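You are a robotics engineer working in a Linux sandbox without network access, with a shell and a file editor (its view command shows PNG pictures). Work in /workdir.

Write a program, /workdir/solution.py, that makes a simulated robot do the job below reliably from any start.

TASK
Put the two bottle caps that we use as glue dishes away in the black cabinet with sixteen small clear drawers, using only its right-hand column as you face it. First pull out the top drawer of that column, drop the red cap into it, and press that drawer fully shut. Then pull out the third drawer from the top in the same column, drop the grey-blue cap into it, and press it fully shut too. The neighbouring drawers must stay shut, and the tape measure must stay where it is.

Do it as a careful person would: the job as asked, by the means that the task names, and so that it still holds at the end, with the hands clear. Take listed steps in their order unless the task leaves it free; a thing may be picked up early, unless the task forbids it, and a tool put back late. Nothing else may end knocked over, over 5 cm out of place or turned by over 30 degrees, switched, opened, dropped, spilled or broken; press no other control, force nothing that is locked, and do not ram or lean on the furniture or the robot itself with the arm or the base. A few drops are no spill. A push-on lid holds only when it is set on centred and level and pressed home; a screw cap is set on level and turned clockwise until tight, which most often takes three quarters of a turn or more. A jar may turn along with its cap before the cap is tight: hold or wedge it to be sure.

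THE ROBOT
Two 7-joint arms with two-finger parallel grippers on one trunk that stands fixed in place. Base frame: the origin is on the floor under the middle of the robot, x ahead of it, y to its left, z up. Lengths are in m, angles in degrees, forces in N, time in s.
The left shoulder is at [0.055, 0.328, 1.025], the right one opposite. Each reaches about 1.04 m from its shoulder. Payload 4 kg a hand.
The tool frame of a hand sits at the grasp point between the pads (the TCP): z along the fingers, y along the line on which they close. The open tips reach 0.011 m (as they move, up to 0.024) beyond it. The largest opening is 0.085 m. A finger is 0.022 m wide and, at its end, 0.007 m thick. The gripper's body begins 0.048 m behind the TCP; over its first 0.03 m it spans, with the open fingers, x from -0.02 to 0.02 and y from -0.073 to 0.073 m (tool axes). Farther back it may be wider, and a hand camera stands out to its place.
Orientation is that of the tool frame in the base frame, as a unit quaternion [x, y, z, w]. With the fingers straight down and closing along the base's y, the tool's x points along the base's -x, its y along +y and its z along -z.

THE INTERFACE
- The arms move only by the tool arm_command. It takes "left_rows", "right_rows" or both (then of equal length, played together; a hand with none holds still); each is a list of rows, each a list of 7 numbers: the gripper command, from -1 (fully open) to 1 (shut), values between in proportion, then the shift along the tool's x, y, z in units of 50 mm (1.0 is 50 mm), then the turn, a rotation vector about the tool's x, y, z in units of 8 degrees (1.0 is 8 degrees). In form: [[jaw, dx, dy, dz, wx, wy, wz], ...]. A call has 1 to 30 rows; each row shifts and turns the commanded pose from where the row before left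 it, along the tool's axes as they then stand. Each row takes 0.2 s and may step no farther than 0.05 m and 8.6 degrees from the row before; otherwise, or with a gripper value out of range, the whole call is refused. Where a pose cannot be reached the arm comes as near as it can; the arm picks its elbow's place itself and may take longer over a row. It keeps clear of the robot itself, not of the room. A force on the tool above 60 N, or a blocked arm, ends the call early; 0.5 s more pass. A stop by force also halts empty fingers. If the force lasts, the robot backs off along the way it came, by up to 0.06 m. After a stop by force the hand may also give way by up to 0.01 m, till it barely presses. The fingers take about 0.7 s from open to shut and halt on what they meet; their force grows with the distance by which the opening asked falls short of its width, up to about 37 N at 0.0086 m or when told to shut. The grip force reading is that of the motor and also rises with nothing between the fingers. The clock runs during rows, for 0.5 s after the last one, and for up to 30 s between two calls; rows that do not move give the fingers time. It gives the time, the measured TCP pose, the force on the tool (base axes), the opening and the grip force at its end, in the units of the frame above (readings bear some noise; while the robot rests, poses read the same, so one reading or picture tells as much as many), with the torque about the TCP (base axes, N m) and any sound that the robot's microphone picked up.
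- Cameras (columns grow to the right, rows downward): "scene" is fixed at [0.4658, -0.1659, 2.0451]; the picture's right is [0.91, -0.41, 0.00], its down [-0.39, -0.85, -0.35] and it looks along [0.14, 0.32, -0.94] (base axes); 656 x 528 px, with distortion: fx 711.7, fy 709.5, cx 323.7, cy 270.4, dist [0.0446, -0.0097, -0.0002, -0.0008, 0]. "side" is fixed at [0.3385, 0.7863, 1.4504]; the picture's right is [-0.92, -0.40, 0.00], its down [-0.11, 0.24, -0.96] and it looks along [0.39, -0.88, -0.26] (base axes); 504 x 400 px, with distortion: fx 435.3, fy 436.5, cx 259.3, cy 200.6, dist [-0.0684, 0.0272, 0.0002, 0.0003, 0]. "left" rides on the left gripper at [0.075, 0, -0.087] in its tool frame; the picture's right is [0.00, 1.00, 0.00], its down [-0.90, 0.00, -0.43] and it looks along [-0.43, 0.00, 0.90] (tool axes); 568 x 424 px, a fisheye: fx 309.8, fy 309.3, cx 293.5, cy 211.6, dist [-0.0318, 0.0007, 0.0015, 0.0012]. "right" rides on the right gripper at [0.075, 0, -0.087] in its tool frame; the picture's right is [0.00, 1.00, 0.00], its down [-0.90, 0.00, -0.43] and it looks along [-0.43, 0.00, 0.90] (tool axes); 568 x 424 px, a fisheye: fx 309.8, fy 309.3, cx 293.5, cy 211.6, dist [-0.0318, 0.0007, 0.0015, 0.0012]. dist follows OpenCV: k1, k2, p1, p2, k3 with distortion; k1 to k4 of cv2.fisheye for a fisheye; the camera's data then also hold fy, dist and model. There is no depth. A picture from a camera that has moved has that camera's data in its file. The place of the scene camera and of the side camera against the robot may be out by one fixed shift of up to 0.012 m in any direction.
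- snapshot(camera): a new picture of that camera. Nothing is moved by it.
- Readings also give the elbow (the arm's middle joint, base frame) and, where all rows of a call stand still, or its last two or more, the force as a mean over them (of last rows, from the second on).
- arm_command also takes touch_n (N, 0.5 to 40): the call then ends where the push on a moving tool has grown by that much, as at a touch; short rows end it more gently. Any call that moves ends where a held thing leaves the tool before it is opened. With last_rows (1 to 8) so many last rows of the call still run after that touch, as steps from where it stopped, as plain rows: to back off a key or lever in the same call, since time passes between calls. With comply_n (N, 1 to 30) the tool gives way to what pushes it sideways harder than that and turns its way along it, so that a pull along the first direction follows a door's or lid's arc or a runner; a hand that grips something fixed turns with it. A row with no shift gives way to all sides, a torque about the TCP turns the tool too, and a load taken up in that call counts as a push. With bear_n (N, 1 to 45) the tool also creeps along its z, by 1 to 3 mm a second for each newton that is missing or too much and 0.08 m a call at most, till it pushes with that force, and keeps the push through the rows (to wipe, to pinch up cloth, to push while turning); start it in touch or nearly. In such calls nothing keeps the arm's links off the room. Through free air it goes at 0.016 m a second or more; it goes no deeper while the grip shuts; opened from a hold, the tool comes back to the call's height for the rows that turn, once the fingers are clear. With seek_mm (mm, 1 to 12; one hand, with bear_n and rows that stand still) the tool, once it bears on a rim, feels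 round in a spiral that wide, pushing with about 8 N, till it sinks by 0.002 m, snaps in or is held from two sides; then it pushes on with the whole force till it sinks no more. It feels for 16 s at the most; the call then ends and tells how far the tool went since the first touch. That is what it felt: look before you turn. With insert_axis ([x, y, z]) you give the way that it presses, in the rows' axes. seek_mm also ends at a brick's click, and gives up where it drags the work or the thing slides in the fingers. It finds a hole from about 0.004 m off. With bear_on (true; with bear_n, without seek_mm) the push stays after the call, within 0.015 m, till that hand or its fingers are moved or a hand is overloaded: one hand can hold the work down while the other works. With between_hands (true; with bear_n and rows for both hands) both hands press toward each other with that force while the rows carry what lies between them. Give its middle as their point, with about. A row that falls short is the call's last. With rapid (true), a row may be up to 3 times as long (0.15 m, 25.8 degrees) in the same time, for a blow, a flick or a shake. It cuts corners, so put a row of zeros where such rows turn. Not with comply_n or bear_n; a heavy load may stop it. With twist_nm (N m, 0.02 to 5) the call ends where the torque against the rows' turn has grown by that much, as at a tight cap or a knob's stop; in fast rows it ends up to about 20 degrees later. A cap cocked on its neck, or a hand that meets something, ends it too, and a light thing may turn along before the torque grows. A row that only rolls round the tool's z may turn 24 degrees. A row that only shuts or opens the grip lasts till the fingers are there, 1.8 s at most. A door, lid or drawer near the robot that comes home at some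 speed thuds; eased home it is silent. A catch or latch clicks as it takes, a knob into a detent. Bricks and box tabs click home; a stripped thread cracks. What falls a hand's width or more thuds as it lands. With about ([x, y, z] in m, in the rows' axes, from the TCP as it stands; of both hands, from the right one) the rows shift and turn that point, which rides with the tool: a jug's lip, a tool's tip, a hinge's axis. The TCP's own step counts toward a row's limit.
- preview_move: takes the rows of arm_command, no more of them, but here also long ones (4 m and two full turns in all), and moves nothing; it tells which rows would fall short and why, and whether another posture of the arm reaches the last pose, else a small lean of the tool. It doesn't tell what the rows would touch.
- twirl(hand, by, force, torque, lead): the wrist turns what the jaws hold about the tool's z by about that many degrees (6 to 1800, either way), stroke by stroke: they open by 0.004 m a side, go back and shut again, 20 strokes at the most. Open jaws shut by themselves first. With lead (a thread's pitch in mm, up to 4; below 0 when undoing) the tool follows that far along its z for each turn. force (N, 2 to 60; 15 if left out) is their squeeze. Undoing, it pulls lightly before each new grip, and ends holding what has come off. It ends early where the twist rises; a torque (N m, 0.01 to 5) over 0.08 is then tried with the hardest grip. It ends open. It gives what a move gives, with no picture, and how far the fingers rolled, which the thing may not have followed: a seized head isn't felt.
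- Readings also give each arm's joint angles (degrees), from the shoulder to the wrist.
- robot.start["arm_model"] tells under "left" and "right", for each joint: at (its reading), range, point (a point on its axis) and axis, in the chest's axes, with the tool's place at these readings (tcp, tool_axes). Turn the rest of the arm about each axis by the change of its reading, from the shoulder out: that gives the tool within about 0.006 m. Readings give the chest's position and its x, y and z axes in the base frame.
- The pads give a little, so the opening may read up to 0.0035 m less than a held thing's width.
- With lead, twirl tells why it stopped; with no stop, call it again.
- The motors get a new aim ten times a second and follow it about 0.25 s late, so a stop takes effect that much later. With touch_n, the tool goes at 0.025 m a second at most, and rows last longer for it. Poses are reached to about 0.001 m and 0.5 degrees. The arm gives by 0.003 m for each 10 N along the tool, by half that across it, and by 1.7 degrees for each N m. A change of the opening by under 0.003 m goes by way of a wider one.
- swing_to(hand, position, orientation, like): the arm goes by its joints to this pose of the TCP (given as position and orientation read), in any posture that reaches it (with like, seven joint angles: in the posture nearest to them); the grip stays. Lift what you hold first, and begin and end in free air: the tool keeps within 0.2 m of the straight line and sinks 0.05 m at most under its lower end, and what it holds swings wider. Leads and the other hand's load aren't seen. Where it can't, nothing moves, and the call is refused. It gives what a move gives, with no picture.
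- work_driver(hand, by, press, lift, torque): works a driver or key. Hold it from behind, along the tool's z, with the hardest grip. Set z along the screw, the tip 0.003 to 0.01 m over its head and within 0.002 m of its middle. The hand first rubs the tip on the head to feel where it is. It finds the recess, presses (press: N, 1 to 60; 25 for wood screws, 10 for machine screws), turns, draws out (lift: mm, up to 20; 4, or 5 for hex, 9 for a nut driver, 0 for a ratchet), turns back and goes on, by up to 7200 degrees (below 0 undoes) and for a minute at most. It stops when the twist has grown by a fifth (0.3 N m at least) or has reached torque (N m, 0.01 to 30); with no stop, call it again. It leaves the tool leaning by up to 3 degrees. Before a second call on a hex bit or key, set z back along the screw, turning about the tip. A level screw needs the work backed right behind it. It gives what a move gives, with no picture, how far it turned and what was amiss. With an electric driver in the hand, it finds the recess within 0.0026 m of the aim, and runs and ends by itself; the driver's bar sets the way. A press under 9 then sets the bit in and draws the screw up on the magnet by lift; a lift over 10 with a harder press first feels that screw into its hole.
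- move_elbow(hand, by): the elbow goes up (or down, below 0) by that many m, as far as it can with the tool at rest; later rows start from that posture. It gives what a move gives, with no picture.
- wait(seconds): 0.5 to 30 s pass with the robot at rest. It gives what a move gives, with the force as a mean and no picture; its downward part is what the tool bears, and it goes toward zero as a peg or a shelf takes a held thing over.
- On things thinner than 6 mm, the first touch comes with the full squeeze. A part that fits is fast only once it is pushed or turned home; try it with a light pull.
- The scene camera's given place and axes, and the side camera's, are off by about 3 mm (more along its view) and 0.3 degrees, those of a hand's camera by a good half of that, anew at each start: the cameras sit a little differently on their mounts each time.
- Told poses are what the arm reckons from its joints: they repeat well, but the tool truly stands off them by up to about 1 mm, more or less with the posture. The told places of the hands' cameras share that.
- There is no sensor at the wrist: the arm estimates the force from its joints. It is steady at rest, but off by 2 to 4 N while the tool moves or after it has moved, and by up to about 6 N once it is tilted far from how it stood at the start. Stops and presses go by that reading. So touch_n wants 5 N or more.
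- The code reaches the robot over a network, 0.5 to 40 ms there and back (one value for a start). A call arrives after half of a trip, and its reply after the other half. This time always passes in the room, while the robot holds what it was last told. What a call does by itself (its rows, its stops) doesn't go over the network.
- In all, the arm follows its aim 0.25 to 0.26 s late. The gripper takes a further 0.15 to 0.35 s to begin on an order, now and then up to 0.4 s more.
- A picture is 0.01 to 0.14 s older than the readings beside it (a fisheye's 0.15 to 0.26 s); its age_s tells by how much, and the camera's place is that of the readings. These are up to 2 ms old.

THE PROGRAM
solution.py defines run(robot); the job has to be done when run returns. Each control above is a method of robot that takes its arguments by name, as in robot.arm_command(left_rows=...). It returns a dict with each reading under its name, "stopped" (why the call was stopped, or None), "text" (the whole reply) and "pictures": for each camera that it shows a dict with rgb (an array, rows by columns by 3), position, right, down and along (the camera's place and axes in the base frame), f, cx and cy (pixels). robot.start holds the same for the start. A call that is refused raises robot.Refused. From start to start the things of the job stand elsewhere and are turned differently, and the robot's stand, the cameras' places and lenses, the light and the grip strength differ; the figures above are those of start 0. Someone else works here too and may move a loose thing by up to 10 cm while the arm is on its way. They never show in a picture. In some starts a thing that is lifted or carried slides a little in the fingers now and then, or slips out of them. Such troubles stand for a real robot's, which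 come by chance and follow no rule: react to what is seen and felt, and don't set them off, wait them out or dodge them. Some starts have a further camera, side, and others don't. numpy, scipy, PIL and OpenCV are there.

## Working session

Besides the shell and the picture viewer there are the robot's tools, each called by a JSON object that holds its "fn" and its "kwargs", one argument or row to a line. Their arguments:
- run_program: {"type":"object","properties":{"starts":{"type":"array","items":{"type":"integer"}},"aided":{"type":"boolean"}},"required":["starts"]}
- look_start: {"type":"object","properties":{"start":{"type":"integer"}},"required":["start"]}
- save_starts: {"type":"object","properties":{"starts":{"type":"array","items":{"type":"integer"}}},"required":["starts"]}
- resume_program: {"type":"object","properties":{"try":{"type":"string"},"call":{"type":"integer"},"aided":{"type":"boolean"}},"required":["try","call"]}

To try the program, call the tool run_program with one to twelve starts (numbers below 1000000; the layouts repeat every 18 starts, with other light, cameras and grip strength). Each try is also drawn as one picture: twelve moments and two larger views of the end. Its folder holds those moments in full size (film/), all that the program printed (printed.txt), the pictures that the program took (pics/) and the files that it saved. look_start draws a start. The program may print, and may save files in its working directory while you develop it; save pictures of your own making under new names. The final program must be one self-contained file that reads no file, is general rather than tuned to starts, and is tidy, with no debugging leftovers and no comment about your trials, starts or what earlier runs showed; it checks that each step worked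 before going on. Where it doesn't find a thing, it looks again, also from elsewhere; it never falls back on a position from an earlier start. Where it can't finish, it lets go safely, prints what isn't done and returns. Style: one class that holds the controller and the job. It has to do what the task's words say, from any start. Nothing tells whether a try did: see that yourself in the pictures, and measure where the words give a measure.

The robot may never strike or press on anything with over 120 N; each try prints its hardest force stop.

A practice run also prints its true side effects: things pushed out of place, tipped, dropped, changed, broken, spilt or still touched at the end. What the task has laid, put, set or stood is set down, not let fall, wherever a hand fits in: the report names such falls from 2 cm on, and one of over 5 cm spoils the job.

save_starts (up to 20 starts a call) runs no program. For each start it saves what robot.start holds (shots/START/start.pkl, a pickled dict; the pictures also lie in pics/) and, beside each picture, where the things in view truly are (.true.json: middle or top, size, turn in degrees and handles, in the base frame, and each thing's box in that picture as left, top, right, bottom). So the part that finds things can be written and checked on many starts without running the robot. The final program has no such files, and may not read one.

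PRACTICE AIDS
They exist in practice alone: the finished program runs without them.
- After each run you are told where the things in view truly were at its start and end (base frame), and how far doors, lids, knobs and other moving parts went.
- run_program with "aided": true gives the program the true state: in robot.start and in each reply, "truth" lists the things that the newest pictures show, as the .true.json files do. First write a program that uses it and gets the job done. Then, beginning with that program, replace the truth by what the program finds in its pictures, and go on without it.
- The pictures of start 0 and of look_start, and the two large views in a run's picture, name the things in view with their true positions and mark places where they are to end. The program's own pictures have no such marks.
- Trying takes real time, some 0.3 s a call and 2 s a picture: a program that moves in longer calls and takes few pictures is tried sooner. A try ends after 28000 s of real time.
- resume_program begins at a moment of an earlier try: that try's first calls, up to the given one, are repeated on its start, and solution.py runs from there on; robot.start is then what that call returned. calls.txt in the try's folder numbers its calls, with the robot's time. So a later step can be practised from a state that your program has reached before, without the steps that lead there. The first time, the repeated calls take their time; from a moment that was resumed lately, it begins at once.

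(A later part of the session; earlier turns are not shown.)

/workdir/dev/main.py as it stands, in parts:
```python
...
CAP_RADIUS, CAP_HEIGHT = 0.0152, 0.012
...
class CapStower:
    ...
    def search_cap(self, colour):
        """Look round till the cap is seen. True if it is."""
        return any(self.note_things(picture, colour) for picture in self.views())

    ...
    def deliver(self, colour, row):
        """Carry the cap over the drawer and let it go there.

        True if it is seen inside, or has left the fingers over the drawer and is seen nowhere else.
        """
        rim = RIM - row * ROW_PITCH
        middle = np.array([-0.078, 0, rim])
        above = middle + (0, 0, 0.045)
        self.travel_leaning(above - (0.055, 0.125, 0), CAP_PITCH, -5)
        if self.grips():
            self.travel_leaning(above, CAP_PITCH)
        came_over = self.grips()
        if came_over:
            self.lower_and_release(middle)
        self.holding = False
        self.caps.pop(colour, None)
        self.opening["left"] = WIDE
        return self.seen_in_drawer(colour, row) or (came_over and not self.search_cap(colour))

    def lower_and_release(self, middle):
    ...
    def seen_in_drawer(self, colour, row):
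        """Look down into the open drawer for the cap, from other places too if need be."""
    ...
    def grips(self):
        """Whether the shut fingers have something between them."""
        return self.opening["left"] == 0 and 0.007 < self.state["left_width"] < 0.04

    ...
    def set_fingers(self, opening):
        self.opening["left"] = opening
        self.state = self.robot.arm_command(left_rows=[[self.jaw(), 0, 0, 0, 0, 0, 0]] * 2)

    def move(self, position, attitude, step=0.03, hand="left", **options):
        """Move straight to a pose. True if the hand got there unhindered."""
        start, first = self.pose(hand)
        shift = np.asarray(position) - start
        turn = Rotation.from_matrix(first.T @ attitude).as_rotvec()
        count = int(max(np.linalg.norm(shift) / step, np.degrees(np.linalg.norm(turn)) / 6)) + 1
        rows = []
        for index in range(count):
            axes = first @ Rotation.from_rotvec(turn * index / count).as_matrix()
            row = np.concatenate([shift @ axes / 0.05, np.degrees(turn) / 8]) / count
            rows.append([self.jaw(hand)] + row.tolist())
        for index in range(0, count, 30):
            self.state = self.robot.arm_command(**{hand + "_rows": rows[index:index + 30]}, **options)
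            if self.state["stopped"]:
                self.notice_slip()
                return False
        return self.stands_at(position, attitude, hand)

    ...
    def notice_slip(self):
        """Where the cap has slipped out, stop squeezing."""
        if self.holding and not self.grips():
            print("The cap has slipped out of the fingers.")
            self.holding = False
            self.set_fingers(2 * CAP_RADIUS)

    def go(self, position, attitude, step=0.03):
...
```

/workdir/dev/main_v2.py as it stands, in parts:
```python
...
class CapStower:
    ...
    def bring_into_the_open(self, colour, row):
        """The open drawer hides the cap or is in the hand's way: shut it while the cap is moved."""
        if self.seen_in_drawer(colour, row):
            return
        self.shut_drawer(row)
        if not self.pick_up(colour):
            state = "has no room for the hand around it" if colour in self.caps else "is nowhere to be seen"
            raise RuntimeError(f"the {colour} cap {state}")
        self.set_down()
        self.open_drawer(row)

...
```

{"fn": "resume_program", "kwargs": {
  "try": "016_start2000",
  "call": 32,
  "aided": true
}}

```text
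start 2000: the program crashed; ended at 55 s after 1 calls; force stops 0; side effects: bottle cap red on the floor; picture: runs/017_start2000/film.png
truly, at the start (base frame, m): top right small parts cabinet drawer middle [0.852, 0.175, 1.128], slid to 0.0 (shut 0.0, open 0.125); bottle cap middle [0.538, -0.08, 0.886], turned -168.0 degrees; third right small parts cabinet drawer middle [0.852, 0.175, 0.982], slid to 0.0 (shut 0.0, open 0.125); bottle cap middle [0.567, 0.021, 0.886], turned 143.0 degrees; second right small parts cabinet drawer middle [0.852, 0.175, 1.055], slid to 0.0 (shut 0.0, open 0.125)
truly, at the end (base frame, m): top right small parts cabinet drawer middle [0.732, 0.175, 1.128], slid to 0.1196 (shut 0.0, open 0.125); bottle cap middle [0.332, 0.138, 0.35], turned -91.0 degrees; top right small parts cabinet drawer inside top [0.734, 0.175, 1.111], turned -90.0 degrees; third right small parts cabinet drawer middle [0.852, 0.175, 0.982], slid to 0.0 (shut 0.0, open 0.125); bottle cap middle [0.567, 0.021, 0.886], turned 143.0 degrees; second right small parts cabinet drawer middle [0.852, 0.175, 1.055], slid to 0.0 (shut 0.0, open 0.125); top third small parts cabinet drawer middle [0.852, 0.272, 1.128], slid to 0.0 (shut 0.0, open 0.125); second third small parts cabinet drawer middle [0.852, 0.272, 1.055], slid to 0.0 (shut 0.0, open 0.125); top second small parts cabinet drawer middle [0.852, 0.369, 1.128], slid to 0.0 (shut 0.0, open 0.125); second second small parts cabinet drawer middle [0.852, 0.369, 1.055], slid to 0.0 (shut 0.0, open 0.125); third third small parts cabinet drawer middle [0.852, 0.272, 0.982], slid to 0.0 (shut 0.0, open 0.125); third second small parts cabinet drawer middle [0.852, 0.369, 0.982], slid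 to 0.0 (shut 0.0, open 0.125); top left small parts cabinet drawer middle [0.852, 0.466, 1.128], slid to 0.0 (shut 0.0, open 0.125); bottom right small parts cabinet drawer middle [0.852, 0.175, 0.909], slid to 0.0 (shut 0.0, open 0.125); bottom third small parts cabinet drawer middle [0.852, 0.272, 0.909], slid to 0.0 (shut 0.0, open 0.125); second left small parts cabinet drawer middle [0.852, 0.466, 1.055], slid to 0.0 (shut 0.0, open 0.125)
truly, parts that move: top right small parts cabinet drawer slides from 0 (shut) to 125 (open) mm: 0 at the start, 0 to 119.9 on the way, 119.6 at the end; third right small parts cabinet drawer slides from 0 (shut) to 125 (open) mm: 0 at the start, 0 to 0 on the way, 0 at the end; second right small parts cabinet drawer slides from 0 (shut) to 125 (open) mm: 0 at the start, 0 to 0 on the way, 0 at the end; top third small parts cabinet drawer slides from 0 (shut) to 125 (open) mm: 0 at the start, 0 to 0 on the way, 0 at the end; second third small parts cabinet drawer slides from 0 (shut) to 125 (open) mm: 0 at the start, 0 to 0 on the way, 0 at the end; third third small parts cabinet drawer slides from 0 (shut) to 125 (open) mm: 0 at the start, 0 to 0 on the way, 0 at the end; top second small parts cabinet drawer slides from 0 (shut) to 125 (open) mm: 0 at the start, 0 to 0 on the way, 0 at the end; second second small parts cabinet drawer slides from 0 (shut) to 125 (open) mm: 0 at the start, 0 to 0 on the way, 0 at the end
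clock: 54.9
left_position: [0.7005, 0.1739, 1.2134]
left_orientation: [-0.001, 0.975, -0.002, 0.224]
left_wrist_force: [1.4, -0.5, 1.0]
left_wrist_torque: [0.06, -0.02, 0.24]
left_width: 0.0
left_grip_force: 31.1
left_joint angles: [0.2, 45.5, -78.1, 31.8, 70.0, 99.6, 148.1]
left_elbow: [0.356, 0.3392, 1.3239]
right_position: [0.2504, -0.5801, 1.2204]
right_orientation: [0.34, 0.94, 0.001, 0.0]
right_wrist_force: [0.1, -2.6, 0.7]
right_wrist_torque: [0.38, 0.09, -0.05]
right_width: 0.0853
right_grip_force: 0.1
right_joint angles: [-108.4, 32.7, -112.0, 71.4, 34.3, 117.4, 150.4]
right_elbow: [-0.024, -0.5371, 1.382]
left joints allow a turn about the tool's z of: [20.0, -330.0]
chest position: [0.0, -0.0, 1.0248]
chest axes: [[1.0, 0.0, 0.0], [0.0, 1.0, 0.0], [0.0, 0.0, 1.0]]
heard: thud
Traceback (most recent call last):
  File "solution.py", line 8, in run
    print(r['clock'], [(t.get('middle') or t.get('top')) for t in caps])
          ~^^^^^^^^^
KeyError: 'clock'
```

```bash
cd /workdir && cp dev/main.py solution.py && ls -d runs/017* && ls runs/017*/pics | grep png | tr '\n' ' '
```

```text
runs/017_start2000
041_scene.png 
```

```bash
cd /workdir && cp dev/main.py dev/main_v4.py && python3 - <<'EOF'
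t=open('dev/main.py').read()
def rep(a,b):
    global t
    assert t.count(a)==1,a
    t=t.replace(a,b)
rep('''            if self.state["stopped"]:
                self.notice_slip()
                return False
''','''            if self.notice_slip() or self.state["stopped"]:
                return False
''')
rep('''        """Where the cap has slipped out, stop squeezing."""
        if self.holding and not self.grips():
            print("The cap has slipped out of the fingers.")
            self.holding = False
            self.set_fingers(2 * CAP_RADIUS)
''','''        """True if the held cap has slipped out; the fingers then stop squeezing."""
        slipped = self.holding and not self.grips()
        if slipped:
            print("The cap has slipped out of the fingers.")
            self.holding = False
            self.set_fingers(2 * CAP_RADIUS)
        return slipped
''')
rep('''        return self.seen_in_drawer(colour, row) or (came_over and not self.search_cap(colour))
''','''        if self.seen_in_drawer(colour, row):
            return True
        hidden_inside = came_over and not self.search_cap(colour)
        if hidden_inside:
            print(f"The {colour} cap left the fingers over the drawer and shows nowhere: it is taken to be inside.")
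        return hidden_inside
''')
open('dev/main.py','w').write(t)
EOF
cp dev/main.py solution.py && python3 -m py_compile solution.py && md5sum solution.py && awk 'length>120' solution.py | wc -l && grep -n "holding" solution.py
```

```text
9b98b0d5460944e7cf291334c43e6ca4  solution.py
0
84:        self.holding = False
168:        if self.holding and self.grips():
336:            self.holding = self.grips()
337:            if self.holding:
342:        self.holding = self.holding and self.grips()
343:        return self.holding
359:        self.holding = False
381:            self.holding = False
418:        self.holding = False
584:        slipped = self.holding and not self.grips()
587:            self.holding = False
```

```bash
cd /workdir && python3 - <<'EOF'
t=open('dev/main.py').read()
a='''        self.holding = self.holding and self.grips()
        return self.holding
'''
assert t.count(a)==1
open('dev/main.py','w').write(t.replace(a,'''        return self.holding
'''))
EOF
cp dev/main.py solution.py && python3 -m py_compile solution.py && md5sum solution.py && diff dev/main_v4.py solution.py | grep -c '^[<>]'
```

```text
58045e942b601d6d40c66e9e66cf0b72  solution.py
17
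```

{"fn": "run_program", "kwargs": {
  "starts": [2009,2010,2011,2012,2013,2014,2015,2016,2017,2018,2019,2020]
}}

```text
start 2009: the program ran to its end; ended at 134 s after 79 calls; force stops 0; side effects: none; picture: runs/018_start2009/film.png
truly, at the start (base frame, m): top right small parts cabinet drawer middle [0.702, 0.225, 1.128], slid to 0.0 (shut 0.0, open 0.125); bottle cap middle [0.44, -0.079, 0.886], turned -57.0 degrees; top right small parts cabinet drawer inside top [0.704, 0.225, 1.111], turned -90.0 degrees; third right small parts cabinet drawer middle [0.702, 0.225, 0.982], slid to 0.0 (shut 0.0, open 0.125); bottle cap middle [0.464, -0.016, 0.886], turned -21.0 degrees; third right small parts cabinet drawer inside top [0.704, 0.225, 0.965], turned -90.0 degrees; second right small parts cabinet drawer middle [0.702, 0.225, 1.055], slid to 0.0 (shut 0.0, open 0.125); top third small parts cabinet drawer middle [0.702, 0.322, 1.128], slid to 0.0 (shut 0.0, open 0.125); second third small parts cabinet drawer middle [0.702, 0.322, 1.055], slid to 0.0 (shut 0.0, open 0.125); top second small parts cabinet drawer middle [0.702, 0.419, 1.128], slid to 0.0 (shut 0.0, open 0.125); second second small parts cabinet drawer middle [0.702, 0.419, 1.055], slid to 0.0 (shut 0.0, open 0.125); third third small parts cabinet drawer middle [0.702, 0.322, 0.982], slid to 0.0 (shut 0.0, open 0.125); third second small parts cabinet drawer middle [0.702, 0.419, 0.982], slid to 0.0 (shut 0.0, open 0.125); top left small parts cabinet drawer middle [0.702, 0.516, 1.128], slid to 0.0 (shut 0.0, open 0.125); second left small parts cabinet drawer middle [0.702, 0.516, 1.055], slid to 0.0 (shut 0.0, open 0.125); bottom third small parts cabinet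 drawer middle [0.702, 0.322, 0.909], slid to 0.0 (shut 0.0, open 0.125)
truly, at the end (base frame, m): top right small parts cabinet drawer middle [0.702, 0.225, 1.128], slid to -0.0 (shut 0.0, open 0.125); bottle cap middle [0.673, 0.224, 1.117], turned -83.0 degrees; top right small parts cabinet drawer inside top [0.704, 0.225, 1.111], turned -90.0 degrees; third right small parts cabinet drawer middle [0.702, 0.225, 0.982], slid to -0.0 (shut 0.0, open 0.125); bottle cap middle [0.67, 0.222, 0.971], turned -19.0 degrees; second right small parts cabinet drawer middle [0.702, 0.225, 1.055], slid to 0.0 (shut 0.0, open 0.125); top third small parts cabinet drawer middle [0.702, 0.322, 1.128], slid to 0.0 (shut 0.0, open 0.125); second third small parts cabinet drawer middle [0.702, 0.322, 1.055], slid to 0.0 (shut 0.0, open 0.125); tape measure middle [0.62, 0.03, 0.913], turned -120.0 degrees; third third small parts cabinet drawer middle [0.702, 0.322, 0.982], slid to 0.0 (shut 0.0, open 0.125); top second small parts cabinet drawer middle [0.702, 0.419, 1.128], slid to 0.0 (shut 0.0, open 0.125); second second small parts cabinet drawer middle [0.702, 0.419, 1.055], slid to 0.0 (shut 0.0, open 0.125); bottom right small parts cabinet drawer middle [0.702, 0.225, 0.909], slid to 0.0 (shut 0.0, open 0.125); bottom third small parts cabinet drawer middle [0.702, 0.322, 0.909], slid to 0.0 (shut 0.0, open 0.125); third second small parts cabinet drawer middle [0.702, 0.419, 0.982], slid to 0.0 (shut 0.0, open 0.125); top chest drawer middle [0.505, 0.19, 0.749], slid to 0.0 (shut 0.0, open 0.343)
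truly, parts that move: top right small parts cabinet drawer slides from 0 (shut) to 125 (open) mm: 0 at the start, 0 to 119.8 on the way, -0 at the end; third right small parts cabinet drawer slides from 0 (shut) to 125 (open) mm: 0 at the start, 0 to 120 on the way, -0 at the end; second right small parts cabinet drawer slides from 0 (shut) to 125 (open) mm: 0 at the start, 0 to 0 on the way, 0 at the end; top third small parts cabinet drawer slides from 0 (shut) to 125 (open) mm: 0 at the start, 0 to 0 on the way, 0 at the end; second third small parts cabinet drawer slides from 0 (shut) to 125 (open) mm: 0 at the start, 0 to 0 on the way, 0 at the end; top second small parts cabinet drawer slides from 0 (shut) to 125 (open) mm: 0 at the start, 0 to 0 on the way, 0 at the end; second second small parts cabinet drawer slides from 0 (shut) to 125 (open) mm: 0 at the start, 0 to 0 on the way, 0 at the end; third third small parts cabinet drawer slides from 0 (shut) to 125 (open) mm: 0 at the start, 0 to 0 on the way, 0 at the end
The top drawer is out by 120 mm.
The red cap lies in the top drawer.
The top drawer is shut.
The third drawer is out by 119 mm.
The grey-blue cap lies in the third drawer.
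The third drawer is shut.
Done: both caps are in their drawers, and the drawers are shut.

start 2010: the program ran to its end; ended at 138 s after 79 calls; force stops 0; side effects: none; picture: runs/018_start2010/film.png
truly, at the start (base frame, m): top right small parts cabinet drawer middle [0.652, 0.175, 1.128], slid to 0.0 (shut 0.0, open 0.125); bottle cap middle [0.361, -0.006, 0.886], turned 143.0 degrees; top right small parts cabinet drawer inside top [0.654, 0.175, 1.111], turned -90.0 degrees; third right small parts cabinet drawer middle [0.652, 0.175, 0.982], slid to 0.0 (shut 0.0, open 0.125); bottle cap middle [0.413, 0.055, 0.886], turned -6.0 degrees; third right small parts cabinet drawer inside top [0.654, 0.175, 0.965], turned -90.0 degrees; second right small parts cabinet drawer middle [0.652, 0.175, 1.055], slid to 0.0 (shut 0.0, open 0.125); top second small parts cabinet drawer middle [0.652, 0.369, 1.128], slid to 0.0 (shut 0.0, open 0.125); top third small parts cabinet drawer middle [0.652, 0.272, 1.128], slid to 0.0 (shut 0.0, open 0.125); second second small parts cabinet drawer middle [0.652, 0.369, 1.055], slid to 0.0 (shut 0.0, open 0.125); second third small parts cabinet drawer middle [0.652, 0.272, 1.055], slid to 0.0 (shut 0.0, open 0.125); top left small parts cabinet drawer middle [0.652, 0.466, 1.128], slid to 0.0 (shut 0.0, open 0.125); second left small parts cabinet drawer middle [0.652, 0.466, 1.055], slid to 0.0 (shut 0.0, open 0.125); third second small parts cabinet drawer middle [0.652, 0.369, 0.982], slid to 0.0 (shut 0.0, open 0.125); third third small parts cabinet drawer middle [0.652, 0.272, 0.982], slid to 0.0 (shut 0.0, open 0.125); third left small parts cabinet drawer middle [0.652, 0.466, 0.982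], slid to 0.0 (shut 0.0, open 0.125)
truly, at the end (base frame, m): top right small parts cabinet drawer middle [0.652, 0.175, 1.128], slid to -0.0 (shut 0.0, open 0.125); bottle cap middle [0.632, 0.173, 1.117], turned 154.0 degrees; top right small parts cabinet drawer inside top [0.654, 0.175, 1.111], turned -90.0 degrees; third right small parts cabinet drawer middle [0.652, 0.175, 0.982], slid to -0.0 (shut 0.0, open 0.125); bottle cap middle [0.62, 0.173, 0.971], turned 0.0 degrees; second right small parts cabinet drawer middle [0.652, 0.175, 1.055], slid to 0.0 (shut 0.0, open 0.125); top third small parts cabinet drawer middle [0.652, 0.272, 1.128], slid to 0.0 (shut 0.0, open 0.125); second third small parts cabinet drawer middle [0.652, 0.272, 1.055], slid to 0.0 (shut 0.0, open 0.125); top second small parts cabinet drawer middle [0.652, 0.369, 1.128], slid to 0.0 (shut 0.0, open 0.125); third third small parts cabinet drawer middle [0.652, 0.272, 0.982], slid to 0.0 (shut 0.0, open 0.125); second second small parts cabinet drawer middle [0.652, 0.369, 1.055], slid to 0.0 (shut 0.0, open 0.125); bottom right small parts cabinet drawer middle [0.652, 0.175, 0.909], slid to 0.0 (shut 0.0, open 0.125); bottom third small parts cabinet drawer middle [0.652, 0.272, 0.909], slid to 0.0 (shut 0.0, open 0.125); third second small parts cabinet drawer middle [0.652, 0.369, 0.982], slid to 0.0 (shut 0.0, open 0.125); top chest drawer middle [0.455, 0.14, 0.749], slid to 0.0 (shut 0.0, open 0.343)
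truly, parts that move: top right small parts cabinet drawer slides from 0 (shut) to 125 (open) mm: 0 at the start, 0 to 120.5 on the way, -0 at the end; third right small parts cabinet drawer slides from 0 (shut) to 125 (open) mm: 0 at the start, 0 to 118.6 on the way, -0 at the end; second right small parts cabinet drawer slides from 0 (shut) to 125 (open) mm: 0 at the start, 0 to 0 on the way, 0 at the end; top second small parts cabinet drawer slides from 0 (shut) to 125 (open) mm: 0 at the start, 0 to 0 on the way, 0 at the end; top third small parts cabinet drawer slides from 0 (shut) to 125 (open) mm: 0 at the start, 0 to 0 on the way, 0 at the end; second second small parts cabinet drawer slides from 0 (shut) to 125 (open) mm: 0 at the start, 0 to 0 on the way, 0 at the end; second third small parts cabinet drawer slides from 0 (shut) to 125 (open) mm: 0 at the start, 0 to 0 on the way, 0 at the end; top left small parts cabinet drawer slides from 0 (shut) to 125 (open) mm: 0 at the start, 0 to 0 on the way, 0 at the end
The top drawer is out by 120 mm.
The red cap lies in the top drawer.
The top drawer is shut.
The third drawer is out by 119 mm.
The grey-blue cap lies in the third drawer.
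The third drawer is shut.
Done: both caps are in their drawers, and the drawers are shut.

start 2011: the program ran to its end; ended at 137 s after 79 calls; force stops 0; side effects: none; picture: runs/018_start2011/film.png
truly, at the start (base frame, m): top right small parts cabinet drawer middle [0.602, 0.225, 1.128], slid to 0.0 (shut 0.0, open 0.125); bottle cap middle [0.449, -0.023, 0.886], turned -51.0 degrees; third right small parts cabinet drawer middle [0.602, 0.225, 0.982], slid to 0.0 (shut 0.0, open 0.125); bottle cap middle [0.268, 0.073, 0.886], turned 72.0 degrees; third right small parts cabinet drawer inside top [0.604, 0.225, 0.965], turned -90.0 degrees; second right small parts cabinet drawer middle [0.602, 0.225, 1.055], slid to 0.0 (shut 0.0, open 0.125); top third small parts cabinet drawer middle [0.602, 0.322, 1.128], slid to 0.0 (shut 0.0, open 0.125); second third small parts cabinet drawer middle [0.602, 0.322, 1.055], slid to 0.0 (shut 0.0, open 0.125); top second small parts cabinet drawer middle [0.602, 0.419, 1.128], slid to 0.0 (shut 0.0, open 0.125); second second small parts cabinet drawer middle [0.602, 0.419, 1.055], slid to 0.0 (shut 0.0, open 0.125); third third small parts cabinet drawer middle [0.602, 0.322, 0.982], slid to 0.0 (shut 0.0, open 0.125); third second small parts cabinet drawer middle [0.602, 0.419, 0.982], slid to 0.0 (shut 0.0, open 0.125); top left small parts cabinet drawer middle [0.602, 0.516, 1.128], slid to 0.0 (shut 0.0, open 0.125); second left small parts cabinet drawer middle [0.602, 0.516, 1.055], slid to 0.0 (shut 0.0, open 0.125); bottom third small parts cabinet drawer middle [0.602, 0.322, 0.909], slid to 0.0 (shut 0.0, open 0.125); third left small parts cabinet drawer middle [0.602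, 0.516, 0.982], slid to 0.0 (shut 0.0, open 0.125)
truly, at the end (base frame, m): top right small parts cabinet drawer middle [0.602, 0.225, 1.128], slid to -0.0 (shut 0.0, open 0.125); bottle cap middle [0.574, 0.227, 1.117], turned -47.0 degrees; top right small parts cabinet drawer inside top [0.604, 0.225, 1.111], turned -90.0 degrees; third right small parts cabinet drawer middle [0.602, 0.225, 0.982], slid to -0.0 (shut 0.0, open 0.125); bottle cap middle [0.571, 0.224, 0.971], turned 87.0 degrees; second right small parts cabinet drawer middle [0.602, 0.225, 1.055], slid to 0.0 (shut 0.0, open 0.125); top third small parts cabinet drawer middle [0.602, 0.322, 1.128], slid to 0.0 (shut 0.0, open 0.125); second third small parts cabinet drawer middle [0.602, 0.322, 1.055], slid to 0.0 (shut 0.0, open 0.125); third third small parts cabinet drawer middle [0.602, 0.322, 0.982], slid to 0.0 (shut 0.0, open 0.125); top second small parts cabinet drawer middle [0.602, 0.419, 1.128], slid to 0.0 (shut 0.0, open 0.125); tape measure middle [0.537, 0.03, 0.913], turned -120.0 degrees; second second small parts cabinet drawer middle [0.602, 0.419, 1.055], slid to 0.0 (shut 0.0, open 0.125); bottom right small parts cabinet drawer middle [0.602, 0.225, 0.909], slid to 0.0 (shut 0.0, open 0.125); bottom third small parts cabinet drawer middle [0.602, 0.322, 0.909], slid to 0.0 (shut 0.0, open 0.125); third second small parts cabinet drawer middle [0.602, 0.419, 0.982], slid to 0.0 (shut 0.0, open 0.125); top chest drawer middle [0.405, 0.19, 0.749], slid to 0.0 (shut 0.0, open 0.343)
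truly, parts that move: top right small parts cabinet drawer slides from 0 (shut) to 125 (open) mm: 0 at the start, 0 to 119.6 on the way, -0 at the end; third right small parts cabinet drawer slides from 0 (shut) to 125 (open) mm: 0 at the start, 0 to 117.2 on the way, -0 at the end; second right small parts cabinet drawer slides from 0 (shut) to 125 (open) mm: 0 at the start, 0 to 0 on the way, 0 at the end; top third small parts cabinet drawer slides from 0 (shut) to 125 (open) mm: 0 at the start, 0 to 0 on the way, 0 at the end; second third small parts cabinet drawer slides from 0 (shut) to 125 (open) mm: 0 at the start, 0 to 0 on the way, 0 at the end; top second small parts cabinet drawer slides from 0 (shut) to 125 (open) mm: 0 at the start, 0 to 0 on the way, 0 at the end; second second small parts cabinet drawer slides from 0 (shut) to 125 (open) mm: 0 at the start, 0 to 0 on the way, 0 at the end; third third small parts cabinet drawer slides from 0 (shut) to 125 (open) mm: 0 at the start, 0 to 0 on the way, 0 at the end
The top drawer is out by 119 mm.
The red cap lies in the top drawer.
The top drawer is shut.
The third drawer is out by 116 mm.
The grey-blue cap lies in the third drawer.
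The third drawer is shut.
Done: both caps are in their drawers, and the drawers are shut.

start 2012: the program ran to its end; ended at 129 s after 79 calls; force stops 0; side effects: none; picture: runs/018_start2012/film.png
truly, at the start (base frame, m): top right small parts cabinet drawer middle [0.852, 0.075, 1.128], slid to 0.0 (shut 0.0, open 0.125); bottle cap middle [0.663, -0.157, 0.886], turned -149.0 degrees; third right small parts cabinet drawer middle [0.852, 0.075, 0.982], slid to 0.0 (shut 0.0, open 0.125); bottle cap middle [0.566, -0.095, 0.886], turned -89.0 degrees; second right small parts cabinet drawer middle [0.852, 0.075, 1.055], slid to 0.0 (shut 0.0, open 0.125)
truly, at the end (base frame, m): top right small parts cabinet drawer middle [0.852, 0.075, 1.128], slid to -0.0 (shut 0.0, open 0.125); bottle cap middle [0.829, 0.075, 1.117], turned -146.0 degrees; third right small parts cabinet drawer middle [0.852, 0.075, 0.982], slid to -0.0 (shut 0.0, open 0.125); bottle cap middle [0.874, 0.059, 0.971], turned -72.0 degrees; second right small parts cabinet drawer middle [0.852, 0.075, 1.055], slid to 0.0 (shut 0.0, open 0.125); top third small parts cabinet drawer middle [0.852, 0.172, 1.128], slid to 0.0 (shut 0.0, open 0.125); second third small parts cabinet drawer middle [0.852, 0.172, 1.055], slid to 0.0 (shut 0.0, open 0.125); third third small parts cabinet drawer middle [0.852, 0.172, 0.982], slid to 0.0 (shut 0.0, open 0.125); top second small parts cabinet drawer middle [0.852, 0.269, 1.128], slid to 0.0 (shut 0.0, open 0.125); second second small parts cabinet drawer middle [0.852, 0.269, 1.055], slid to 0.0 (shut 0.0, open 0.125); bottom right small parts cabinet drawer middle [0.852, 0.075, 0.909], slid to 0.0 (shut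 0.0, open 0.125); bottom third small parts cabinet drawer middle [0.852, 0.172, 0.909], slid to 0.0 (shut 0.0, open 0.125); third second small parts cabinet drawer middle [0.852, 0.269, 0.982], slid to 0.0 (shut 0.0, open 0.125); top chest drawer middle [0.655, 0.04, 0.749], slid to 0.0 (shut 0.0, open 0.343)
truly, parts that move: top right small parts cabinet drawer slides from 0 (shut) to 125 (open) mm: 0 at the start, 0 to 120.5 on the way, -0 at the end; third right small parts cabinet drawer slides from 0 (shut) to 125 (open) mm: 0 at the start, 0 to 118.2 on the way, -0 at the end; second right small parts cabinet drawer slides from 0 (shut) to 125 (open) mm: 0 at the start, 0 to 0 on the way, 0 at the end; top third small parts cabinet drawer slides from 0 (shut) to 125 (open) mm: 0 at the start, 0 to 0 on the way, 0 at the end; second third small parts cabinet drawer slides from 0 (shut) to 125 (open) mm: 0 at the start, 0 to 0 on the way, 0 at the end; third third small parts cabinet drawer slides from 0 (shut) to 125 (open) mm: 0 at the start, 0 to 0 on the way, 0 at the end; top second small parts cabinet drawer slides from 0 (shut) to 125 (open) mm: 0 at the start, 0 to 0 on the way, 0 at the end; second second small parts cabinet drawer slides from 0 (shut) to 125 (open) mm: 0 at the start, 0 to 0 on the way, 0 at the end
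The top drawer is out by 120 mm.
The red cap lies in the top drawer.
The top drawer is shut.
The third drawer is out by 119 mm.
The grey-blue cap lies in the third drawer.
The third drawer is shut.
Done: both caps are in their drawers, and the drawers are shut.

start 2013: the program ran to its end; ended at 141 s after 79 calls; force stops 0; side effects: none; picture: runs/018_start2013/film.png
truly, at the start (base frame, m): top right small parts cabinet drawer middle [0.702, 0.125, 1.128], slid to 0.0 (shut 0.0, open 0.125); bottle cap middle [0.512, -0.176, 0.886], turned 25.0 degrees; top right small parts cabinet drawer inside top [0.704, 0.125, 1.111], turned -90.0 degrees; third right small parts cabinet drawer middle [0.702, 0.125, 0.982], slid to 0.0 (shut 0.0, open 0.125); bottle cap middle [0.419, -0.095, 0.886], turned 113.0 degrees; second right small parts cabinet drawer middle [0.702, 0.125, 1.055], slid to 0.0 (shut 0.0, open 0.125); top second small parts cabinet drawer middle [0.702, 0.319, 1.128], slid to 0.0 (shut 0.0, open 0.125); second second small parts cabinet drawer middle [0.702, 0.319, 1.055], slid to 0.0 (shut 0.0, open 0.125); top left small parts cabinet drawer middle [0.702, 0.416, 1.128], slid to 0.0 (shut 0.0, open 0.125); second left small parts cabinet drawer middle [0.702, 0.416, 1.055], slid to 0.0 (shut 0.0, open 0.125); top third small parts cabinet drawer middle [0.702, 0.222, 1.128], slid to 0.0 (shut 0.0, open 0.125); second third small parts cabinet drawer middle [0.702, 0.222, 1.055], slid to 0.0 (shut 0.0, open 0.125); third second small parts cabinet drawer middle [0.702, 0.319, 0.982], slid to 0.0 (shut 0.0, open 0.125); third left small parts cabinet drawer middle [0.702, 0.416, 0.982], slid to 0.0 (shut 0.0,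 open 0.125); third third small parts cabinet drawer middle [0.702, 0.222, 0.982], slid to 0.0 (shut 0.0, open 0.125); bottom second small parts cabinet drawer middle [0.702, 0.319, 0.909], slid to 0.0 (shut 0.0, open 0.125)
truly, at the end (base frame, m): top right small parts cabinet drawer middle [0.702, 0.125, 1.128], slid to -0.0 (shut 0.0, open 0.125); bottle cap middle [0.672, 0.128, 1.117], turned 38.0 degrees; third right small parts cabinet drawer middle [0.702, 0.125, 0.982], slid to -0.0 (shut 0.0, open 0.125); bottle cap middle [0.7, 0.13, 0.971], turned 130.0 degrees; second right small parts cabinet drawer middle [0.702, 0.125, 1.055], slid to 0.0 (shut 0.0, open 0.125); top third small parts cabinet drawer middle [0.702, 0.222, 1.128], slid to 0.0 (shut 0.0, open 0.125); second third small parts cabinet drawer middle [0.702, 0.222, 1.055], slid to 0.0 (shut 0.0, open 0.125); top second small parts cabinet drawer middle [0.702, 0.319, 1.128], slid to 0.0 (shut 0.0, open 0.125); third third small parts cabinet drawer middle [0.702, 0.222, 0.982], slid to 0.0 (shut 0.0, open 0.125); second second small parts cabinet drawer middle [0.702, 0.319, 1.055], slid to 0.0 (shut 0.0, open 0.125); bottom right small parts cabinet drawer middle [0.702, 0.125, 0.909], slid to 0.0 (shut 0.0, open 0.125); bottom third small parts cabinet drawer middle [0.702, 0.222, 0.909], slid to 0.0 (shut 0.0, open 0.125); third second small parts cabinet drawer middle [0.702, 0.319, 0.982], slid to 0.0 (shut 0.0, open 0.125); top chest drawer middle [0.505, 0.09, 0.749], slid to 0.0 (shut 0.0, open 0.343); top left small parts cabinet drawer middle [0.702, 0.416, 1.128], slid to 0.0 (shut 0.0, open 0.125)
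truly, parts that move: top right small parts cabinet drawer slides from 0 (shut) to 125 (open) mm: 0 at the start, 0 to 120.7 on the way, -0 at the end; third right small parts cabinet drawer slides from 0 (shut) to 125 (open) mm: 0 at the start, 0 to 119.4 on the way, -0 at the end; second right small parts cabinet drawer slides from 0 (shut) to 125 (open) mm: 0 at the start, 0 to 0 on the way, 0 at the end; top second small parts cabinet drawer slides from 0 (shut) to 125 (open) mm: 0 at the start, 0 to 0 on the way, 0 at the end; second second small parts cabinet drawer slides from 0 (shut) to 125 (open) mm: 0 at the start, 0 to 0 on the way, 0 at the end; top left small parts cabinet drawer slides from 0 (shut) to 125 (open) mm: 0 at the start, 0 to 0 on the way, 0 at the end; second left small parts cabinet drawer slides from 0 (shut) to 125 (open) mm: 0 at the start, 0 to 0 on the way, 0 at the end; top third small parts cabinet drawer slides from 0 (shut) to 125 (open) mm: 0 at the start, 0 to 0 on the way, 0 at the end
The top drawer is out by 120 mm.
The red cap lies in the top drawer.
The top drawer is shut.
The third drawer is out by 118 mm.
The grey-blue cap lies in the third drawer.
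The third drawer is shut.
Done: both caps are in their drawers, and the drawers are shut.

start 2014: the program ran to its end; ended at 118 s after 76 calls; force stops 0; side effects: bottle cap red on the floor; picture: runs/018_start2014/film.png
truly, at the start (base frame, m): top right small parts cabinet drawer middle [0.852, 0.175, 1.128], slid to 0.0 (shut 0.0, open 0.125); bottle cap middle [0.517, -0.004, 0.886], turned 77.0 degrees; third right small parts cabinet drawer middle [0.852, 0.175, 0.982], slid to 0.0 (shut 0.0, open 0.125); bottle cap middle [0.531, 0.09, 0.886], turned -80.0 degrees; second right small parts cabinet drawer middle [0.852, 0.175, 1.055], slid to 0.0 (shut 0.0, open 0.125)
truly, at the end (base frame, m): top right small parts cabinet drawer middle [0.852, 0.175, 1.128], slid to -0.0 (shut 0.0, open 0.125); bottle cap middle [-0.174, 0.531, 0.015], turned 2.0 degrees; third right small parts cabinet drawer middle [0.852, 0.175, 0.982], slid to 0.0 (shut 0.0, open 0.125); bottle cap middle [0.515, 0.083, 0.886], turned -53.0 degrees; third right small parts cabinet drawer inside top [0.854, 0.175, 0.965], turned -90.0 degrees; second right small parts cabinet drawer middle [0.852, 0.175, 1.055], slid to 0.0 (shut 0.0, open 0.125); top third small parts cabinet drawer middle [0.852, 0.272, 1.128], slid to 0.0 (shut 0.0, open 0.125); second third small parts cabinet drawer middle [0.852, 0.272, 1.055], slid to 0.0 (shut 0.0, open 0.125); third third small parts cabinet drawer middle [0.852, 0.272, 0.982], slid to 0.0 (shut 0.0, open 0.125); top second small parts cabinet drawer middle [0.852, 0.369, 1.128], slid to 0.0 (shut 0.0, open 0.125); second second small parts cabinet drawer middle [0.852, 0.369, 1.055], slid to 0.0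 (shut 0.0, open 0.125); tape measure middle [0.827, 0.025, 0.913], turned -120.0 degrees; bottom right small parts cabinet drawer middle [0.852, 0.175, 0.909], slid to 0.0 (shut 0.0, open 0.125); bottom third small parts cabinet drawer middle [0.852, 0.272, 0.909], slid to 0.0 (shut 0.0, open 0.125); third second small parts cabinet drawer middle [0.852, 0.369, 0.982], slid to 0.0 (shut 0.0, open 0.125); top chest drawer middle [0.655, 0.14, 0.749], slid to 0.0 (shut 0.0, open 0.343)
truly, parts that move: top right small parts cabinet drawer slides from 0 (shut) to 125 (open) mm: 0 at the start, 0 to 120.3 on the way, -0 at the end; third right small parts cabinet drawer slides from 0 (shut) to 125 (open) mm: 0 at the start, 0 to 0 on the way, 0 at the end; second right small parts cabinet drawer slides from 0 (shut) to 125 (open) mm: 0 at the start, 0 to 0 on the way, 0 at the end; top third small parts cabinet drawer slides from 0 (shut) to 125 (open) mm: 0 at the start, 0 to 0 on the way, 0 at the end; second third small parts cabinet drawer slides from 0 (shut) to 125 (open) mm: 0 at the start, 0 to 0 on the way, 0 at the end; third third small parts cabinet drawer slides from 0 (shut) to 125 (open) mm: 0 at the start, 0 to 0 on the way, 0 at the end; top second small parts cabinet drawer slides from 0 (shut) to 125 (open) mm: 0 at the start, 0 to 0 on the way, 0 at the end; second second small parts cabinet drawer slides from 0 (shut) to 125 (open) mm: 0 at the start, 0 to 0 on the way, 0 at the end
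The top drawer is out by 119 mm.
The cap has slipped out of the fingers.
The top drawer is shut.
Stopped: the red cap is nowhere to be seen.
Not done: the red cap is not shut away in the top drawer.
Not done: the grey-blue cap is not shut away in the third drawer.

start 2015: the program ran to its end; ended at 137 s after 79 calls; force stops 0; side effects: none; picture: runs/018_start2015/film.png
truly, at the start (base frame, m): top right small parts cabinet drawer middle [0.652, 0.175, 1.128], slid to 0.0 (shut 0.0, open 0.125); bottle cap middle [0.39, -0.031, 0.886], turned -45.0 degrees; top right small parts cabinet drawer inside top [0.654, 0.175, 1.111], turned -90.0 degrees; third right small parts cabinet drawer middle [0.652, 0.175, 0.982], slid to 0.0 (shut 0.0, open 0.125); bottle cap middle [0.313, 0.104, 0.886], turned -153.0 degrees; third right small parts cabinet drawer inside top [0.654, 0.175, 0.965], turned -90.0 degrees; second right small parts cabinet drawer middle [0.652, 0.175, 1.055], slid to 0.0 (shut 0.0, open 0.125); top second small parts cabinet drawer middle [0.652, 0.369, 1.128], slid to 0.0 (shut 0.0, open 0.125); top third small parts cabinet drawer middle [0.652, 0.272, 1.128], slid to 0.0 (shut 0.0, open 0.125); second second small parts cabinet drawer middle [0.652, 0.369, 1.055], slid to 0.0 (shut 0.0, open 0.125); second third small parts cabinet drawer middle [0.652, 0.272, 1.055], slid to 0.0 (shut 0.0, open 0.125); top left small parts cabinet drawer middle [0.652, 0.466, 1.128], slid to 0.0 (shut 0.0, open 0.125); second left small parts cabinet drawer middle [0.652, 0.466, 1.055], slid to 0.0 (shut 0.0, open 0.125); third second small parts cabinet drawer middle [0.652, 0.369, 0.982], slid to 0.0 (shut 0.0, open 0.125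); third third small parts cabinet drawer middle [0.652, 0.272, 0.982], slid to 0.0 (shut 0.0, open 0.125); third left small parts cabinet drawer middle [0.652, 0.466, 0.982], slid to 0.0 (shut 0.0, open 0.125)
truly, at the end (base frame, m): top right small parts cabinet drawer middle [0.652, 0.175, 1.128], slid to -0.0 (shut 0.0, open 0.125); bottle cap middle [0.623, 0.183, 1.117], turned -30.0 degrees; top right small parts cabinet drawer inside top [0.654, 0.175, 1.111], turned -90.0 degrees; third right small parts cabinet drawer middle [0.652, 0.175, 0.982], slid to -0.0 (shut 0.0, open 0.125); bottle cap middle [0.619, 0.175, 0.971], turned -149.0 degrees; third right small parts cabinet drawer inside top [0.654, 0.175, 0.965], turned -90.0 degrees; second right small parts cabinet drawer middle [0.652, 0.175, 1.055], slid to 0.0 (shut 0.0, open 0.125); top third small parts cabinet drawer middle [0.652, 0.272, 1.128], slid to 0.0 (shut 0.0, open 0.125); second third small parts cabinet drawer middle [0.652, 0.272, 1.055], slid to 0.0 (shut 0.0, open 0.125); top second small parts cabinet drawer middle [0.652, 0.369, 1.128], slid to 0.0 (shut 0.0, open 0.125); third third small parts cabinet drawer middle [0.652, 0.272, 0.982], slid to 0.0 (shut 0.0, open 0.125); second second small parts cabinet drawer middle [0.652, 0.369, 1.055], slid to 0.0 (shut 0.0, open 0.125); tape measure middle [0.627, 0.035, 0.913], turned -120.0 degrees; bottom right small parts cabinet drawer middle [0.652, 0.175, 0.909], slid to 0.0 (shut 0.0, open 0.125); bottom third small parts cabinet drawer middle [0.652, 0.272, 0.909], slid to 0.0 (shut 0.0, open 0.125); third second small parts cabinet drawer middle [0.652, 0.369, 0.982], slid to 0.0 (shut 0.0, open 0.125)
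truly, parts that move: top right small parts cabinet drawer slides from 0 (shut) to 125 (open) mm: 0 at the start, 0 to 119.4 on the way, -0 at the end; third right small parts cabinet drawer slides from 0 (shut) to 125 (open) mm: 0 at the start, 0 to 118.2 on the way, -0 at the end; second right small parts cabinet drawer slides from 0 (shut) to 125 (open) mm: 0 at the start, 0 to 0 on the way, 0 at the end; top second small parts cabinet drawer slides from 0 (shut) to 125 (open) mm: 0 at the start, 0 to 0 on the way, 0 at the end; top third small parts cabinet drawer slides from 0 (shut) to 125 (open) mm: 0 at the start, 0 to 0 on the way, 0 at the end; second second small parts cabinet drawer slides from 0 (shut) to 125 (open) mm: 0 at the start, 0 to 0 on the way, 0 at the end; second third small parts cabinet drawer slides from 0 (shut) to 125 (open) mm: 0 at the start, 0 to 0 on the way, 0 at the end; top left small parts cabinet drawer slides from 0 (shut) to 125 (open) mm: 0 at the start, 0 to 0 on the way, 0 at the end
The top drawer is out by 119 mm.
The red cap lies in the top drawer.
The top drawer is shut.
The third drawer is out by 118 mm.
The grey-blue cap lies in the third drawer.
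The third drawer is shut.
Done: both caps are in their drawers, and the drawers are shut.

start 2016: the program ran to its end; ended at 138 s after 79 calls; force stops 0; side effects: none; picture: runs/018_start2016/film.png
truly, at the start (base frame, m): top right small parts cabinet drawer middle [0.902, 0.125, 1.128], slid to 0.0 (shut 0.0, open 0.125); bottle cap middle [0.69, -0.113, 0.886], turned 39.0 degrees; third right small parts cabinet drawer middle [0.902, 0.125, 0.982], slid to 0.0 (shut 0.0, open 0.125); bottle cap middle [0.651, -0.005, 0.886], turned -159.0 degrees; second right small parts cabinet drawer middle [0.902, 0.125, 1.055], slid to 0.0 (shut 0.0, open 0.125)
truly, at the end (base frame, m): top right small parts cabinet drawer middle [0.902, 0.125, 1.128], slid to -0.0 (shut 0.0, open 0.125); bottle cap middle [0.873, 0.125, 1.117], turned 50.0 degrees; top right small parts cabinet drawer inside top [0.904, 0.125, 1.111], turned -90.0 degrees; third right small parts cabinet drawer middle [0.902, 0.125, 0.982], slid to -0.0 (shut 0.0, open 0.125); bottle cap middle [0.876, 0.124, 0.971], turned -164.0 degrees; second right small parts cabinet drawer middle [0.902, 0.125, 1.055], slid to 0.0 (shut 0.0, open 0.125); top third small parts cabinet drawer middle [0.902, 0.222, 1.128], slid to 0.0 (shut 0.0, open 0.125); second third small parts cabinet drawer middle [0.902, 0.222, 1.055], slid to 0.0 (shut 0.0, open 0.125); tape measure middle [0.807, -0.07, 0.913], turned -120.0 degrees; third third small parts cabinet drawer middle [0.902, 0.222, 0.982], slid to 0.0 (shut 0.0, open 0.125); top second small parts cabinet drawer middle [0.902, 0.319, 1.128], slid to 0.0 (shut 0.0, open 0.125); second second small parts cabinet drawer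 middle [0.902, 0.319, 1.055], slid to 0.0 (shut 0.0, open 0.125); bottom right small parts cabinet drawer middle [0.902, 0.125, 0.909], slid to 0.0 (shut 0.0, open 0.125); bottom third small parts cabinet drawer middle [0.902, 0.222, 0.909], slid to 0.0 (shut 0.0, open 0.125); third second small parts cabinet drawer middle [0.902, 0.319, 0.982], slid to 0.0 (shut 0.0, open 0.125); top chest drawer middle [0.705, 0.09, 0.749], slid to 0.0 (shut 0.0, open 0.343)
truly, parts that move: top right small parts cabinet drawer slides from 0 (shut) to 125 (open) mm: 0 at the start, 0 to 119.2 on the way, -0 at the end; third right small parts cabinet drawer slides from 0 (shut) to 125 (open) mm: 0 at the start, 0 to 119.6 on the way, -0 at the end; second right small parts cabinet drawer slides from 0 (shut) to 125 (open) mm: 0 at the start, 0 to 0 on the way, 0 at the end; top third small parts cabinet drawer slides from 0 (shut) to 125 (open) mm: 0 at the start, 0 to 0 on the way, 0 at the end; second third small parts cabinet drawer slides from 0 (shut) to 125 (open) mm: 0 at the start, 0 to 0 on the way, 0 at the end; third third small parts cabinet drawer slides from 0 (shut) to 125 (open) mm: 0 at the start, 0 to 0 on the way, 0 at the end; top second small parts cabinet drawer slides from 0 (shut) to 125 (open) mm: 0 at the start, 0 to 0 on the way, 0 at the end; second second small parts cabinet drawer slides from 0 (shut) to 125 (open) mm: 0 at the start, 0 to 0 on the way, 0 at the end
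The top drawer is out by 119 mm.
The red cap lies in the top drawer.
The top drawer is shut.
The third drawer is out by 119 mm.
The grey-blue cap lies in the third drawer.
The third drawer is shut.
Done: both caps are in their drawers, and the drawers are shut.

start 2017: the program ran to its end; ended at 135 s after 79 calls; force stops 0; side effects: none; picture: runs/018_start2017/film.png
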